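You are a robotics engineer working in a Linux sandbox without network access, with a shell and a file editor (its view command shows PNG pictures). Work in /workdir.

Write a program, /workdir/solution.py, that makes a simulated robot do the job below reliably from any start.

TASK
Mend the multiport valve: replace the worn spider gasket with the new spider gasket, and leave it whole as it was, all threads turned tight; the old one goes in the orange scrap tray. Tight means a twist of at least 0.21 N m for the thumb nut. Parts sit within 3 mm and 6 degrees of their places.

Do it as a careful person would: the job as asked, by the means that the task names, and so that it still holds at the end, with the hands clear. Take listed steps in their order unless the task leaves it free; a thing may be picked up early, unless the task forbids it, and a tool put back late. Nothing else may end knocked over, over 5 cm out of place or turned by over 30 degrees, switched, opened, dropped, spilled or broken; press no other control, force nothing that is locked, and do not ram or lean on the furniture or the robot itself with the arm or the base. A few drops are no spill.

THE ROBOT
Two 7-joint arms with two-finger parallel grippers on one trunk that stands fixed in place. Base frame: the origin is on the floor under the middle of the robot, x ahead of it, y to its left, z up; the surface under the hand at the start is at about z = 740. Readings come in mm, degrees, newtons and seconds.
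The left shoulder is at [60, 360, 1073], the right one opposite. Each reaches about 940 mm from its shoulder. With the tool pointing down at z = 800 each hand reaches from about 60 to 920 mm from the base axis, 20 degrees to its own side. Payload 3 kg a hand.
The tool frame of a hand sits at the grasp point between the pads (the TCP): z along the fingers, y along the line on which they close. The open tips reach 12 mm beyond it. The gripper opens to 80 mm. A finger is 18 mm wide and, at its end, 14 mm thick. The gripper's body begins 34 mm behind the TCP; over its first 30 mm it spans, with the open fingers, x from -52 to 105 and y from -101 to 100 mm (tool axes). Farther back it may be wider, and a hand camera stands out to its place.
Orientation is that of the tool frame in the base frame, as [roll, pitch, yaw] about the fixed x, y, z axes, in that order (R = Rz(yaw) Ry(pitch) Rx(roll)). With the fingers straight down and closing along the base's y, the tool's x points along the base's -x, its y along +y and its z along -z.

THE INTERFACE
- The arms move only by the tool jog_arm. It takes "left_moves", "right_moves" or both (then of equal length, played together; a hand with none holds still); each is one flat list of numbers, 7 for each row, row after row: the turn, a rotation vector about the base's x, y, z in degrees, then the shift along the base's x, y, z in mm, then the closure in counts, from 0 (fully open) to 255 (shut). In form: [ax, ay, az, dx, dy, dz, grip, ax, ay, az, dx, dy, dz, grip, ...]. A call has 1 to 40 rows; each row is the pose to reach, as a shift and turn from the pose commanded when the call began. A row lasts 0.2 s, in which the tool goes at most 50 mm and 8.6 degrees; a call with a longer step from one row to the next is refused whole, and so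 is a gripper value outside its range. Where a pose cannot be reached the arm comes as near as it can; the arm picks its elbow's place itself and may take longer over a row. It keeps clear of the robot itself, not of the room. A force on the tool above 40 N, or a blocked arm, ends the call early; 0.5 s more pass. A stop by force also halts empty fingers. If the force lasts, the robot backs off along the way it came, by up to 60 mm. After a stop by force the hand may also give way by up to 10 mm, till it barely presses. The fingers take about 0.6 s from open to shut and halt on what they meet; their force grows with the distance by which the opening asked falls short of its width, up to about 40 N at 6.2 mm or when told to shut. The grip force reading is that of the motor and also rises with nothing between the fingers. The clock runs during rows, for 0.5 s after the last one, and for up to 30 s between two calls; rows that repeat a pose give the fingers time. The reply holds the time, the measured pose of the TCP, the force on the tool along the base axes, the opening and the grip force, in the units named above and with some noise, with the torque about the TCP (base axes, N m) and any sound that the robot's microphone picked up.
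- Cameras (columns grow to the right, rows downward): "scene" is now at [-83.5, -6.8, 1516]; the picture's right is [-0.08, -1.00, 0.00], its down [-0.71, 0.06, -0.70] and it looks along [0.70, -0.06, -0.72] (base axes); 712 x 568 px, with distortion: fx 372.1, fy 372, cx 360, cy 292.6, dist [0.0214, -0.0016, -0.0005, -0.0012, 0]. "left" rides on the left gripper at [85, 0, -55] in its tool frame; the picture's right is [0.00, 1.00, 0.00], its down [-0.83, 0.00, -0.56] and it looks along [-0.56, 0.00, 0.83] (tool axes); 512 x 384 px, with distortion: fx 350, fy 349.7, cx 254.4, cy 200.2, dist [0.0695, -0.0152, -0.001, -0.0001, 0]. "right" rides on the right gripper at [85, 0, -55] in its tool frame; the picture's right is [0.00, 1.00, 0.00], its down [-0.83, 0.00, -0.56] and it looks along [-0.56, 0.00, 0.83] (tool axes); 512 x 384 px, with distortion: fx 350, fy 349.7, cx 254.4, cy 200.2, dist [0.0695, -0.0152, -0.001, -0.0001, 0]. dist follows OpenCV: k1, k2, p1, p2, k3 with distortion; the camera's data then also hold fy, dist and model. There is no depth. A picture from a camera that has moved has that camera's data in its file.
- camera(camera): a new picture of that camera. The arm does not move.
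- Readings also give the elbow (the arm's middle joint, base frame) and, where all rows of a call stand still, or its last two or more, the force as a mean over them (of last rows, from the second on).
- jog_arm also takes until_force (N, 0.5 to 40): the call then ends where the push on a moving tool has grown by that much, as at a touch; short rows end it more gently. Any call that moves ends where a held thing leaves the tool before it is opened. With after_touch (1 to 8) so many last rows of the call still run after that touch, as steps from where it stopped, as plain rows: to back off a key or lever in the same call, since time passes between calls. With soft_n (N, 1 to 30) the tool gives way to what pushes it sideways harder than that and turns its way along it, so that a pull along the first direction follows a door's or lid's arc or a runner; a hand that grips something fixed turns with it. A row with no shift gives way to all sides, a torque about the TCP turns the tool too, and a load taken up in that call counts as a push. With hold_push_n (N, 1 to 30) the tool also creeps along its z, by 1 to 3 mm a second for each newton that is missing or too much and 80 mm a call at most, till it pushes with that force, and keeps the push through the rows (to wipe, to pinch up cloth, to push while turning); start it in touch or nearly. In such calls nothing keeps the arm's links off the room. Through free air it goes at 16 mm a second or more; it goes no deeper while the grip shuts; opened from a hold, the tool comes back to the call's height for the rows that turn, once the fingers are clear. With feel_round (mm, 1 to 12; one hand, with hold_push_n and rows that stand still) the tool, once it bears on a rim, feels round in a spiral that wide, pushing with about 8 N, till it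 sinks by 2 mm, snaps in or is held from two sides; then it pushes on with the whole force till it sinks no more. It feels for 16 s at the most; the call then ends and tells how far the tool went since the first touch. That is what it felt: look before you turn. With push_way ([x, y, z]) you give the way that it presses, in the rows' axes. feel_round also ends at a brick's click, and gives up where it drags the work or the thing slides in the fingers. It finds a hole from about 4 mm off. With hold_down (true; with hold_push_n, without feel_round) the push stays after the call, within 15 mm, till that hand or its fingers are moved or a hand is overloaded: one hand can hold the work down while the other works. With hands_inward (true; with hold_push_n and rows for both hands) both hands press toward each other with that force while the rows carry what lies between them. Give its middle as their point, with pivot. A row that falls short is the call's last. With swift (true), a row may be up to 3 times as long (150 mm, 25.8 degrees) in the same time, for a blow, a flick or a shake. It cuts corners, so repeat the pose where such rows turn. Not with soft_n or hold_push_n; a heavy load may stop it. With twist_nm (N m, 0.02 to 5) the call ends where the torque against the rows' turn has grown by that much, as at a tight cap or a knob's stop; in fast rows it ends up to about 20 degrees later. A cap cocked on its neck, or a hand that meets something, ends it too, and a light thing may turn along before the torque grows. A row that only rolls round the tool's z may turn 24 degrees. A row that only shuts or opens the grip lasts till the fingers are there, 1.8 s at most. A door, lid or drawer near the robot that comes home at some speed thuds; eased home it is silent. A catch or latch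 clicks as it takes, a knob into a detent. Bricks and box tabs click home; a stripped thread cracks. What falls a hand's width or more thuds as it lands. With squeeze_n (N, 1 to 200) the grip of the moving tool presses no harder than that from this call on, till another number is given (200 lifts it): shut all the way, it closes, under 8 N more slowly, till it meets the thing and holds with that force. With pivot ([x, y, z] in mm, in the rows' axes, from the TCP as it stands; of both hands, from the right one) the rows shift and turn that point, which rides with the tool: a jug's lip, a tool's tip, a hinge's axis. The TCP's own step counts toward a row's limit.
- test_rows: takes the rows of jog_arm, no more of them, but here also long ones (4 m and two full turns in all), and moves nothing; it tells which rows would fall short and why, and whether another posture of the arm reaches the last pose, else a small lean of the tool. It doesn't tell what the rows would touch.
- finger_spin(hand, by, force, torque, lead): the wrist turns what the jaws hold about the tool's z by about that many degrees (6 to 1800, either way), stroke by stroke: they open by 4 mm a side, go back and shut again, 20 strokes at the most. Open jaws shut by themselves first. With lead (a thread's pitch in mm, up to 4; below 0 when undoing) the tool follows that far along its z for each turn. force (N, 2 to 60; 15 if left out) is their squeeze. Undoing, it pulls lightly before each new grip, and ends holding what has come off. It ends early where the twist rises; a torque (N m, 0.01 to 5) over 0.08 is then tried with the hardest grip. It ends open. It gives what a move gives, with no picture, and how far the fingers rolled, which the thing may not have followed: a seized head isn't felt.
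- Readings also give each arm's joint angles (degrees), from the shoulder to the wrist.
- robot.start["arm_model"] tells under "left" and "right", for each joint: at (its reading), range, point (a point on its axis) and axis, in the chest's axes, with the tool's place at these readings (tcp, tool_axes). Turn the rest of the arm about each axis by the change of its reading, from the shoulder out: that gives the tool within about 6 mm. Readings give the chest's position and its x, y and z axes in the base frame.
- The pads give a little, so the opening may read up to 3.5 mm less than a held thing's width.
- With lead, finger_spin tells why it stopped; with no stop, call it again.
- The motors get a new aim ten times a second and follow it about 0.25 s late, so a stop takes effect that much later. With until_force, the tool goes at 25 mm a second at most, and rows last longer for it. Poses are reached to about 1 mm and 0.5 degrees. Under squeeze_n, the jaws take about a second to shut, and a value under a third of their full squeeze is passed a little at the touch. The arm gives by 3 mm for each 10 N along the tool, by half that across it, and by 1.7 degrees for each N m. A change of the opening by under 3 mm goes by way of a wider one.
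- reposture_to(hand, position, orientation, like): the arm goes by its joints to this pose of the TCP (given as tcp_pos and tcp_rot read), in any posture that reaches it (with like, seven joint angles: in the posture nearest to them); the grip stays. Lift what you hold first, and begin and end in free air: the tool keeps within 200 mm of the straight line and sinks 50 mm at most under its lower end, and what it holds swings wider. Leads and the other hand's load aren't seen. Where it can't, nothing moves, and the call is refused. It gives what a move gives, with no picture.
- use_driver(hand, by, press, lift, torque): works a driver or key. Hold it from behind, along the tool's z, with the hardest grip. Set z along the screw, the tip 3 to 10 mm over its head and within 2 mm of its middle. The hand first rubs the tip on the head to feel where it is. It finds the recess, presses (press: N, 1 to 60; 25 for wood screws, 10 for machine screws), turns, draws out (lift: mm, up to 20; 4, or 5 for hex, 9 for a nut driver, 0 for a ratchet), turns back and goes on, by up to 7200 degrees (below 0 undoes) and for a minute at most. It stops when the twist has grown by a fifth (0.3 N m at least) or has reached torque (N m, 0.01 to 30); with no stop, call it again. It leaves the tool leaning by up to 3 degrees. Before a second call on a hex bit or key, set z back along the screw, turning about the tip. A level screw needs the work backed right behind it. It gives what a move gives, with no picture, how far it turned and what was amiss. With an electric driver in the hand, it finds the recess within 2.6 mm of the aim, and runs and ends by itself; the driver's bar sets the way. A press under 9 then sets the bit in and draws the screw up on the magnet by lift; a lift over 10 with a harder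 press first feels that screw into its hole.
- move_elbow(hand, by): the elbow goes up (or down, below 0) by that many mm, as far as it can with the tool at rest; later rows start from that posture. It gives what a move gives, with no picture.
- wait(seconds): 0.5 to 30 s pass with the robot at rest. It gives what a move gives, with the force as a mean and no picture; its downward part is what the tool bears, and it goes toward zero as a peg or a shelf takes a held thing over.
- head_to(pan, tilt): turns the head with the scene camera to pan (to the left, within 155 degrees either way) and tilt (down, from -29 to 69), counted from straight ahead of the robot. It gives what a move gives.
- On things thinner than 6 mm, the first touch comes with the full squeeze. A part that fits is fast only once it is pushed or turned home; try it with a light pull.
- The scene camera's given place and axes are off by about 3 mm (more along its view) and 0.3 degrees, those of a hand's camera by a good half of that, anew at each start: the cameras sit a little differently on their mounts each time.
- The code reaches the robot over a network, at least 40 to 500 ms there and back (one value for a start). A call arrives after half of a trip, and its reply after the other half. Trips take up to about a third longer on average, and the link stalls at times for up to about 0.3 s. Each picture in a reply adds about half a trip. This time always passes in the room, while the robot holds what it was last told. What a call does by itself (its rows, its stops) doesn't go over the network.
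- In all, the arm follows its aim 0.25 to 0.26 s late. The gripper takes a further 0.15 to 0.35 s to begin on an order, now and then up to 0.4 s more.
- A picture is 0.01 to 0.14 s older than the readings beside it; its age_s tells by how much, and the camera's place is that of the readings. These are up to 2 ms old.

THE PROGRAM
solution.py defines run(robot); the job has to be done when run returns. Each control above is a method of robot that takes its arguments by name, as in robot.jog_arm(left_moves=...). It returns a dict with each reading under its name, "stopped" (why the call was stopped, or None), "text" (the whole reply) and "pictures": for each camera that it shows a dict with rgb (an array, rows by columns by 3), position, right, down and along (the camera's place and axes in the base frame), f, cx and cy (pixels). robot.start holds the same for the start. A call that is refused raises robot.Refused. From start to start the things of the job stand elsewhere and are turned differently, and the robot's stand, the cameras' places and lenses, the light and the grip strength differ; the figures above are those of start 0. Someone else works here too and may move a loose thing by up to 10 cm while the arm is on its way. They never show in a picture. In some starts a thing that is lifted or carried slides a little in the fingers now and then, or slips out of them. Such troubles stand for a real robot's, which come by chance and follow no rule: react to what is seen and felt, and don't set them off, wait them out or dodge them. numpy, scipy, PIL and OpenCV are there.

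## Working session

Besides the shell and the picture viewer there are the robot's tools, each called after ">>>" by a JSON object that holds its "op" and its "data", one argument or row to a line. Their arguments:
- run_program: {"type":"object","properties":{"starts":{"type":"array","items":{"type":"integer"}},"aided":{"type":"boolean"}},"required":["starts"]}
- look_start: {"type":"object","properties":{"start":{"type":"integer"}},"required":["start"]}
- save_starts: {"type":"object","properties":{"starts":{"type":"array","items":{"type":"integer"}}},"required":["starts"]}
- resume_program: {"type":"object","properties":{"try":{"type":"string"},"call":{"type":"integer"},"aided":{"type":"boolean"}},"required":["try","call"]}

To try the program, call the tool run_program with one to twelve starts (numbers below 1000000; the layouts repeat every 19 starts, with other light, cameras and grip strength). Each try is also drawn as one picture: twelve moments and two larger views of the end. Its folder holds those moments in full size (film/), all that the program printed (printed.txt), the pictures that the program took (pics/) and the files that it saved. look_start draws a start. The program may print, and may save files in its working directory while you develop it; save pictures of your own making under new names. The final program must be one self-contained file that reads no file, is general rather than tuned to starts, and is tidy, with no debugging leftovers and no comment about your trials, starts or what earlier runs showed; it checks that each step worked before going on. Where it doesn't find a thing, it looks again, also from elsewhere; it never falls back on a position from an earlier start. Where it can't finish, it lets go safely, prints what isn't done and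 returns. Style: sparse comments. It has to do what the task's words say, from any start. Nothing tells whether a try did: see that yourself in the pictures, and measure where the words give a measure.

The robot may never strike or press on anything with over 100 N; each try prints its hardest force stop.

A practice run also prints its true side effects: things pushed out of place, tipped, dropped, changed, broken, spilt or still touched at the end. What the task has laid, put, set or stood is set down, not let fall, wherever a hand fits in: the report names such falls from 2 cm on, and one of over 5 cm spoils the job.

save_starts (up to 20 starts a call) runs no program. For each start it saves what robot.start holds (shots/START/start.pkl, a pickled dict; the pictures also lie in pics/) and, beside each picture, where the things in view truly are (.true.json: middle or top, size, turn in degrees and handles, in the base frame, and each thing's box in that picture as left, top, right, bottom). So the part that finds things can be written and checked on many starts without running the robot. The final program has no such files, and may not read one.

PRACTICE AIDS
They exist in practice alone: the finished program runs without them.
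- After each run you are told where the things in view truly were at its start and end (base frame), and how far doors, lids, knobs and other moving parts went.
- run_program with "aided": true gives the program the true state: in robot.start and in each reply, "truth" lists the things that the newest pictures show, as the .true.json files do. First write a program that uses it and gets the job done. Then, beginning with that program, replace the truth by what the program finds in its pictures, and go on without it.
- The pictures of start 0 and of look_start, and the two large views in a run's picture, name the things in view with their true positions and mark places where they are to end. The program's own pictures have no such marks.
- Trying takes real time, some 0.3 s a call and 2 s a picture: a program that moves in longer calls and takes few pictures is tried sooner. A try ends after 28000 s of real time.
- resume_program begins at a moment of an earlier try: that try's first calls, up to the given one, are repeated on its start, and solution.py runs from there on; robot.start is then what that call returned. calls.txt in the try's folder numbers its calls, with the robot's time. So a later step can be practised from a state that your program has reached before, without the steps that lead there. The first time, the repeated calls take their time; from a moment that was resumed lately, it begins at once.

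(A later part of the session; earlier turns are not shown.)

>>> {"op": "run_program", "data": {
  "starts": [494,497,498,499,501,503,504,505,506,507,510,512],
  "aided": true
}}

```text
start 494: the program ran to its end; ended at 1567 s after 518 calls; force stops 0; side effects: none; picture: runs/030_start494/film.png
truly, at the start (base frame, mm): new spider gasket middle [660.0, -496.0, 763.0], turned -120.0 degrees; valve cover middle [696.0, -110.0, 851.0], turned -90.0 degrees; valve handle middle [644.0, -110.0, 887.0], turned -90.0 degrees; thumb nut middle [772.0, -110.0, 853.0], turned -90.0 degrees; thumb nut middle [627.0, -35.0, 853.0], turned -90.0 degrees; thumb nut middle [627.0, -185.0, 853.0], turned -90.0 degrees; scrap top [700.0, 290.0, 744.0], turned -90.0 degrees; orange scrap tray middle [700.0, 290.0, 752.0], turned -90.0 degrees; gasket board middle [660.0, -496.0, 750.0], turned -120.0 degrees
truly, at the end (base frame, mm): valve cover middle [697.0, -110.0, 851.0], turned -90.0 degrees; valve handle middle [644.0, -109.0, 888.0], turned -90.0 degrees; thumb nut middle [772.0, -110.0, 853.0], turned 151.0 degrees; thumb nut middle [627.0, -35.0, 853.0], turned 98.0 degrees; thumb nut middle [627.0, -185.0, 853.0], turned -173.0 degrees; worn spider gasket middle [702.0, 291.0, 747.0], turned -91.0 degrees; scrap top [701.0, 291.0, 744.0], turned -90.0 degrees; gasket board middle [660.0, -496.0, 750.0], turned -120.0 degrees
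Trouble: the thumb nut 3 has slipped out.
Trouble: the thumb nut 3 has slipped out.
Trouble: the rotor has slipped out.
Trouble: the rotor has slipped out.
Trouble: the thumb nut 3 is not seen where it was.
Trouble: the thumb nut 1 is not seen where it was.
Trouble: the thumb nut 1 has slipped out.
Trouble: the thumb nut 1 has slipped out.

start 497: the program ran to its end; ended at 600 s after 161 calls; force stops 0; side effects: mv handle on the floor; picture: runs/030_start497/film.png
truly, at the start (base frame, mm): new spider gasket middle [662.0, -486.0, 763.0], turned -82.0 degrees; valve cover middle [696.0, -110.0, 851.0], turned -90.0 degrees; valve handle middle [644.0, -110.0, 887.0], turned -90.0 degrees; thumb nut middle [772.0, -110.0, 853.0], turned -90.0 degrees; thumb nut middle [627.0, -35.0, 853.0], turned -90.0 degrees; thumb nut middle [627.0, -186.0, 853.0], turned -90.0 degrees; scrap top [700.0, 290.0, 744.0], turned -90.0 degrees; orange scrap tray middle [700.0, 290.0, 752.0], turned -90.0 degrees; gasket board middle [661.0, -486.0, 750.0], turned -82.0 degrees
truly, at the end (base frame, mm): new spider gasket middle [662.0, -486.0, 763.0], turned -82.0 degrees; valve rotor middle [680.0, -110.0, 849.0], turned -90.0 degrees; valve cover middle [696.0, -110.0, 851.0], turned -90.0 degrees; valve handle middle [341.0, -279.0, 12.0], turned -55.0 degrees; thumb nut middle [772.0, -110.0, 853.0], turned -90.0 degrees; thumb nut middle [627.0, -35.0, 853.0], turned -90.0 degrees; thumb nut middle [627.0, -186.0, 853.0], turned -90.0 degrees; scrap top [700.0, 290.0, 744.0], turned -90.0 degrees; gasket board middle [661.0, -486.0, 750.0], turned -82.0 degrees
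Trouble: the handle has slipped out.
Stopped: the handle is not found. Not done: take off the handle, take off the thumb nut 1, take off the thumb nut 2, take off the thumb nut 3, take off the cover, take off the rotor, scrap the worn gasket, put on the new gasket, put on the rotor, put on the cover, put on the thumb nut 3, put on the thumb nut 2, put on the thumb nut 1, put on the handle.

start 498: the program ran to its end; ended at 1391 s after 479 calls; force stops 1, the hardest at 40 N; side effects: none; picture: runs/030_start498/film.png
truly, at the start (base frame, mm): new spider gasket middle [814.0, -385.0, 763.0], turned -103.0 degrees; valve cover middle [796.0, -110.0, 851.0], turned -90.0 degrees; valve handle middle [744.0, -110.0, 887.0], turned -90.0 degrees; thumb nut middle [872.0, -110.0, 853.0], turned -90.0 degrees; thumb nut middle [727.0, -35.0, 853.0], turned -90.0 degrees; thumb nut middle [727.0, -185.0, 853.0], turned -90.0 degrees; scrap top [800.0, 290.0, 744.0], turned -90.0 degrees
truly, at the end (base frame, mm): valve cover middle [795.0, -110.0, 851.0], turned -90.0 degrees; valve handle middle [743.0, -110.0, 888.0], turned -90.0 degrees; thumb nut middle [872.0, -110.0, 853.0], turned -163.0 degrees; thumb nut middle [727.0, -35.0, 853.0], turned 99.0 degrees; thumb nut middle [727.0, -185.0, 853.0], turned 103.0 degrees; worn spider gasket middle [799.0, 291.0, 747.0], turned -90.0 degrees; scrap top [801.0, 291.0, 744.0], turned -90.0 degrees
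Trouble: the worn gasket has slipped out.
Trouble: the thumb nut 1 has slipped out.
Trouble: the thumb nut 1 has slipped out.

start 499: the program ran to its end; ended at 1673 s after 552 calls; force stops 0; side effects: none; picture: runs/030_start499/film.png
truly, at the start (base frame, mm): new spider gasket middle [797.0, -276.0, 763.0], turned -82.0 degrees; valve cover middle [796.0, 40.0, 851.0], turned -90.0 degrees; valve handle middle [744.0, 40.0, 887.0], turned -90.0 degrees; thumb nut middle [872.0, 40.0, 853.0], turned -90.0 degrees; thumb nut middle [727.0, 115.0, 853.0], turned -90.0 degrees; thumb nut middle [727.0, -35.0, 853.0], turned -90.0 degrees; scrap top [800.0, 440.0, 744.0], turned -90.0 degrees
truly, at the end (base frame, mm): valve cover middle [797.0, 39.0, 851.0], turned -90.0 degrees; valve handle middle [744.0, 40.0, 888.0], turned -91.0 degrees; thumb nut middle [872.0, 40.0, 853.0], turned 68.0 degrees; thumb nut middle [727.0, 115.0, 853.0], turned 103.0 degrees; thumb nut middle [727.0, -35.0, 853.0], turned 126.0 degrees; worn spider gasket middle [799.0, 440.0, 747.0], turned -18.0 degrees; scrap top [800.0, 440.0, 744.0], turned -90.0 degrees
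Trouble: the handle has slipped out.
Trouble: the thumb nut 1 has slipped out.
Trouble: the new gasket has slipped out.
Trouble: the rotor has slipped out.
Trouble: the cover has slipped out.

start 501: the program ran to its end; ended at 1896 s after 504 calls; force stops 0; side effects: none; picture: runs/030_start501/film.png
truly, at the start (base frame, mm): new spider gasket middle [688.0, -322.0, 763.0], turned -115.0 degrees; valve cover middle [746.0, 40.0, 851.0], turned -90.0 degrees; valve handle middle [694.0, 40.0, 887.0], turned -90.0 degrees; thumb nut middle [822.0, 40.0, 853.0], turned -90.0 degrees; thumb nut middle [677.0, 115.0, 853.0], turned -90.0 degrees; thumb nut middle [677.0, -35.0, 853.0], turned -90.0 degrees; scrap top [750.0, 440.0, 744.0], turned -90.0 degrees; gasket board middle [688.0, -322.0, 750.0], turned -115.0 degrees
truly, at the end (base frame, mm): valve rotor middle [729.0, 39.0, 849.0], turned -90.0 degrees; coil spring middle [730.0, 37.0, 831.0], turned -105.0 degrees; valve cover middle [705.0, 335.0, 763.0], turned 65.0 degrees; thumb nut middle [829.0, 280.0, 757.0], turned 48.0 degrees; thumb nut middle [659.0, -131.0, 757.0], turned -134.0 degrees; thumb nut middle [730.0, -152.0, 757.0], turned 178.0 degrees; worn spider gasket middle [750.0, 451.0, 747.0], turned -19.0 degrees; scrap top [753.0, 454.0, 744.0], turned -92.0 degrees
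Trouble: the thumb nut 3 has slipped out.
Trouble: the thumb nut 3 has slipped out.
Trouble: the thumb nut 3 is no longer where it was.
Trouble: the cover has slipped out.
Trouble: the rotor has slipped out.
Trouble: the new gasket has slipped out.
Trouble: the new gasket has slipped out.
Trouble: the cover has slipped out.
Stopped: the cover is not found. Not done: put on the cover, put on the thumb nut 3, put on the thumb nut 2, put on the thumb nut 1, put on the handle.

start 503: the program ran to its end; ended at 3330 s after 920 calls; force stops 0; side effects: none; picture: runs/030_start503/film.png
truly, at the start (base frame, mm): new spider gasket middle [811.0, -409.0, 763.0], turned -78.0 degrees; valve cover middle [746.0, -110.0, 851.0], turned -90.0 degrees; valve handle middle [694.0, -110.0, 887.0], turned -90.0 degrees; thumb nut middle [822.0, -110.0, 853.0], turned -90.0 degrees; thumb nut middle [677.0, -35.0, 853.0], turned -90.0 degrees; thumb nut middle [677.0, -185.0, 853.0], turned -90.0 degrees; scrap top [750.0, 290.0, 744.0], turned -90.0 degrees
truly, at the end (base frame, mm): new spider gasket middle [811.0, -410.0, 763.0], turned -78.0 degrees; valve rotor middle [731.0, -351.0, 812.0], turned -89.0 degrees; coil spring middle [731.0, -352.0, 794.0], turned -94.0 degrees; valve cover middle [716.0, -590.0, 763.0], turned -90.0 degrees; valve handle middle [631.0, 84.0, 752.0], turned 0.0 degrees; thumb nut middle [696.0, -287.0, 757.0], turned 164.0 degrees; thumb nut middle [710.0, 70.0, 757.0], turned 49.0 degrees; thumb nut middle [653.0, -361.0, 757.0], turned 73.0 degrees; worn spider gasket middle [731.0, -110.0, 804.0], turned -90.0 degrees; scrap top [750.0, 290.0, 744.0], turned -90.0 degrees
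Trouble: the thumb nut 2 has slipped out.
Trouble: the thumb nut 2 has slipped out.
Trouble: the rotor has slipped out.
Trouble: the rotor cannot be stood up.
Trouble: the rotor has slipped out.
Trouble: the rotor cannot be stood up.
Trouble: the rotor cannot be stood up.
Trouble: the rotor cannot be stood up.
Trouble: the rotor cannot be stood up.
Trouble: the rotor cannot be stood up.
Stopped: the trouble keeps coming back. Not done: take off the rotor, scrap the worn gasket, put on the new gasket, put on the rotor, put on the cover, put on the thumb nut 3, put on the thumb nut 2, put on the thumb nut 1, put on the handle.

start 504: the program ran to its end; ended at 1485 s after 333 calls; force stops 0; side effects: none; picture: runs/030_start504/film.png
truly, at the start (base frame, mm): new spider gasket middle [744.0, -554.0, 763.0], turned -77.0 degrees; valve cover middle [696.0, -110.0, 851.0], turned -90.0 degrees; valve handle middle [644.0, -110.0, 887.0], turned -90.0 degrees; thumb nut middle [772.0, -110.0, 853.0], turned -90.0 degrees; thumb nut middle [627.0, -35.0, 853.0], turned -90.0 degrees; thumb nut middle [627.0, -185.0, 853.0], turned -90.0 degrees; scrap top [700.0, 290.0, 744.0], turned -90.0 degrees; orange scrap tray middle [700.0, 290.0, 752.0], turned -90.0 degrees
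truly, at the end (base frame, mm): valve rotor middle [680.0, -110.0, 849.0], turned -90.0 degrees; coil spring middle [680.0, -110.0, 831.0], turned -90.0 degrees; valve cover middle [690.0, -424.0, 764.0], turned 39.0 degrees; valve handle middle [647.0, -700.0, 752.0], turned -90.0 degrees; thumb nut middle [774.0, -358.0, 757.0], turned -34.0 degrees; thumb nut middle [639.0, 71.0, 757.0], turned 136.0 degrees; thumb nut middle [618.0, -381.0, 757.0], turned -137.0 degrees; worn spider gasket middle [699.0, 289.0, 747.0], turned -90.0 degrees; scrap top [701.0, 289.0, 744.0], turned -90.0 degrees
Trouble: the cover is no longer where it was.
Trouble: the cover has slipped out.
Stopped: the cover is not found. Not done: put on the cover, put on the thumb nut 3, put on the thumb nut 2, put on the thumb nut 1, put on the handle.

start 505: the program ran to its end; ended at 2345 s after 722 calls; force stops 1, the hardest at 40 N; side effects: none; picture: runs/030_start505/film.png
truly, at the start (base frame, mm): new spider gasket middle [767.0, -448.0, 763.0], turned -60.0 degrees; valve cover middle [696.0, -60.0, 851.0], turned -90.0 degrees; valve handle middle [644.0, -60.0, 887.0], turned -90.0 degrees; thumb nut middle [772.0, -60.0, 853.0], turned -90.0 degrees; thumb nut middle [627.0, 15.0, 853.0], turned -90.0 degrees; thumb nut middle [627.0, -135.0, 853.0], turned -90.0 degrees; scrap top [700.0, 340.0, 744.0], turned -90.0 degrees; orange scrap tray middle [700.0, 340.0, 752.0], turned -90.0 degrees; gasket board middle [767.0, -448.0, 750.0], turned -60.0 degrees
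truly, at the end (base frame, mm): valve rotor middle [680.0, -59.0, 849.0], turned -90.0 degrees; valve cover middle [696.0, -60.0, 851.0], turned -90.0 degrees; valve handle middle [643.0, -59.0, 888.0], turned -90.0 degrees; thumb nut middle [772.0, -60.0, 853.0], turned -15.0 degrees; thumb nut middle [627.0, 15.0, 853.0], turned 99.0 degrees; thumb nut middle [627.0, -135.0, 853.0], turned 84.0 degrees; worn spider gasket middle [700.0, 341.0, 747.0], turned -90.0 degrees; scrap top [700.0, 340.0, 744.0], turned -90.0 degrees
Trouble: the handle has slipped out.
Trouble: the handle has slipped out.
Trouble: the thumb nut 1 has slipped out.
Trouble: the rotor has slipped out.
Trouble: the worn gasket has slipped out.
Trouble: the cover has slipped out.
Trouble: the cover has slipped out.
Trouble: the thumb nut 3 has slipped out.
Trouble: the thumb nut 3 has slipped out.
Trouble: the thumb nut 3 cannot be stood up.

start 506: the program ran to its end; ended at 2854 s after 1083 calls; force stops 0; side effects: none; picture: runs/030_start506/film.png
truly, at the start (base frame, mm): new spider gasket middle [783.0, -326.0, 763.0], turned -80.0 degrees; valve cover middle [796.0, -60.0, 851.0], turned -90.0 degrees; valve handle middle [744.0, -60.0, 887.0], turned -90.0 degrees; thumb nut middle [872.0, -60.0, 853.0], turned -90.0 degrees; thumb nut middle [727.0, 15.0, 853.0], turned -90.0 degrees; thumb nut middle [727.0, -135.0, 853.0], turned -90.0 degrees; scrap top [800.0, 340.0, 744.0], turned -90.0 degrees; orange scrap tray middle [800.0, 340.0, 752.0], turned -90.0 degrees
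truly, at the end (base frame, mm): new spider gasket middle [782.0, -328.0, 763.0], turned -80.0 degrees; valve rotor middle [780.0, -61.0, 849.0], turned -90.0 degrees; coil spring middle [780.0, -61.0, 831.0], turned -90.0 degrees; valve cover middle [798.0, -547.0, 774.0], turned -90.0 degrees; valve handle middle [755.0, -516.0, 752.0], turned -164.0 degrees; thumb nut middle [689.0, 91.0, 757.0], turned -84.0 degrees; thumb nut middle [748.0, 130.0, 757.0], turned 142.0 degrees; thumb nut middle [690.0, -601.0, 757.0], turned 57.0 degrees; scrap top [800.0, 340.0, 744.0], turned -90.0 degrees
Trouble: the handle has slipped out.
Trouble: the handle has slipped out.
Trouble: the thumb nut 1 has not come down where it should.
Trouble: the fingers have landed on something at the thumb nut 1.
Trouble: the fingers have landed on something at the thumb nut 1.
Trouble: the thumb nut 3 has slipped out.
Trouble: the thumb nut 3 has slipped out.
Trouble: the cover has slipped out.
Trouble: the cover cannot be stood up.
Trouble: the cover has slipped out.
Trouble: the cover cannot be stood up.
Trouble: the fingers have landed on something at the cover.
Trouble: the cover has slipped out.
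Trouble: the fingers have landed on something at the cover.
Trouble: the fingers have landed on something at the cover.
Stopped: the trouble keeps coming back. Not done: take off the cover, take off the rotor, scrap the worn gasket, put on the new gasket, put on the rotor, put on the cover, put on the thumb nut 3, put on the thumb nut 2, put on the thumb nut 1, put on the handle.

start 507: the program ran to its end; ended at 819 s after 251 calls; force stops 1, the hardest at 40 N; side effects: none; picture: runs/030_start507/film.png
truly, at the start (base frame, mm): new spider gasket middle [837.0, -473.0, 763.0], turned -122.0 degrees; valve cover middle [796.0, -110.0, 851.0], turned -90.0 degrees; valve handle middle [744.0, -110.0, 887.0], turned -90.0 degrees; thumb nut middle [872.0, -110.0, 853.0], turned -90.0 degrees; thumb nut middle [727.0, -35.0, 853.0], turned -90.0 degrees; thumb nut middle [727.0, -186.0, 853.0], turned -90.0 degrees; scrap top [800.0, 290.0, 744.0], turned -90.0 degrees; orange scrap tray middle [800.0, 290.0, 752.0], turned -90.0 degrees
truly, at the end (base frame, mm): new spider gasket middle [837.0, -473.0, 763.0], turned -122.0 degrees; valve rotor middle [780.0, -111.0, 849.0], turned -90.0 degrees; valve cover middle [796.0, -110.0, 851.0], turned -90.0 degrees; valve handle middle [679.0, -466.0, 752.0], turned 0.0 degrees; thumb nut middle [736.0, -296.0, 753.0], turned 164.0 degrees; thumb nut middle [727.0, -35.0, 853.0], turned -90.0 degrees; thumb nut middle [727.0, -186.0, 853.0], turned -92.0 degrees; scrap top [800.0, 290.0, 744.0], turned -90.0 degrees
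Trouble: the thumb nut 1 has slipped out.
Trouble: the thumb nut 1 has slipped out.
Trouble: the fingers have missed the thumb nut 1.
Trouble: the fingers have landed on something at the thumb nut 1.
Trouble: the right hand has met something on its way.
Trouble: the fingers have landed on something at the thumb nut 1.
Trouble: the fingers have landed on something at the thumb nut 1.
Trouble: the fingers have landed on something at the thumb nut 1.
Stopped: the trouble keeps coming back. Not done: take off the thumb nut 1, take off the thumb nut 2, take off the thumb nut 3, take off the cover, take off the rotor, scrap the worn gasket, put on the new gasket, put on the rotor, put on the cover, put on the thumb nut 3, put on the thumb nut 2, put on the thumb nut 1, put on the handle.

start 510: the program ran to its end; ended at 1290 s after 395 calls; force stops 0; side effects: none; picture: runs/030_start510/film.png
truly, at the start (base frame, mm): new spider gasket middle [778.0, -493.0, 763.0], turned -72.0 degrees; valve cover middle [746.0, -110.0, 851.0], turned -90.0 degrees; valve handle middle [694.0, -110.0, 887.0], turned -90.0 degrees; thumb nut middle [822.0, -110.0, 853.0], turned -90.0 degrees; thumb nut middle [677.0, -35.0, 853.0], turned -90.0 degrees; thumb nut middle [677.0, -185.0, 853.0], turned -90.0 degrees; scrap top [750.0, 290.0, 744.0], turned -90.0 degrees; orange scrap tray middle [750.0, 290.0, 752.0], turned -90.0 degrees
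truly, at the end (base frame, mm): valve cover middle [746.0, -110.0, 851.0], turned -90.0 degrees; valve handle middle [694.0, -111.0, 888.0], turned -88.0 degrees; thumb nut middle [822.0, -110.0, 853.0], turned 36.0 degrees; thumb nut middle [677.0, -35.0, 853.0], turned 96.0 degrees; thumb nut middle [677.0, -185.0, 853.0], turned 97.0 degrees; worn spider gasket middle [751.0, 290.0, 747.0], turned -90.0 degrees; scrap top [750.0, 290.0, 744.0], turned -90.0 degrees
Trouble: the handle has slipped out.
Trouble: the handle is no longer where it was.
Trouble: the thumb nut 1 has slipped out.

start 512: the program ran to its end; ended at 1105 s after 378 calls; force stops 0; side effects: none; picture: runs/030_start512/film.png
truly, at the start (base frame, mm): new spider gasket middle [663.0, -371.0, 763.0], turned -82.0 degrees; valve cover middle [696.0, -60.0, 851.0], turned -90.0 degrees; valve handle middle [644.0, -60.0, 887.0], turned -90.0 degrees; thumb nut middle [772.0, -60.0, 853.0], turned -90.0 degrees; thumb nut middle [627.0, 15.0, 853.0], turned -90.0 degrees; thumb nut middle [627.0, -135.0, 853.0], turned -90.0 degrees; scrap top [700.0, 340.0, 744.0], turned -90.0 degrees; gasket board middle [662.0, -371.0, 750.0], turned -82.0 degrees
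truly, at the end (base frame, mm): valve cover middle [696.0, -59.0, 851.0], turned -90.0 degrees; valve handle middle [644.0, -60.0, 888.0], turned -90.0 degrees; thumb nut middle [772.0, -60.0, 853.0], turned 96.0 degrees; thumb nut middle [627.0, 15.0, 853.0], turned 96.0 degrees; thumb nut middle [627.0, -135.0, 853.0], turned 110.0 degrees; worn spider gasket middle [701.0, 341.0, 747.0], turned -90.0 degrees; scrap top [700.0, 340.0, 744.0], turned -90.0 degrees
Trouble: the rotor has slipped out.
Trouble: the rotor has slipped out.
```

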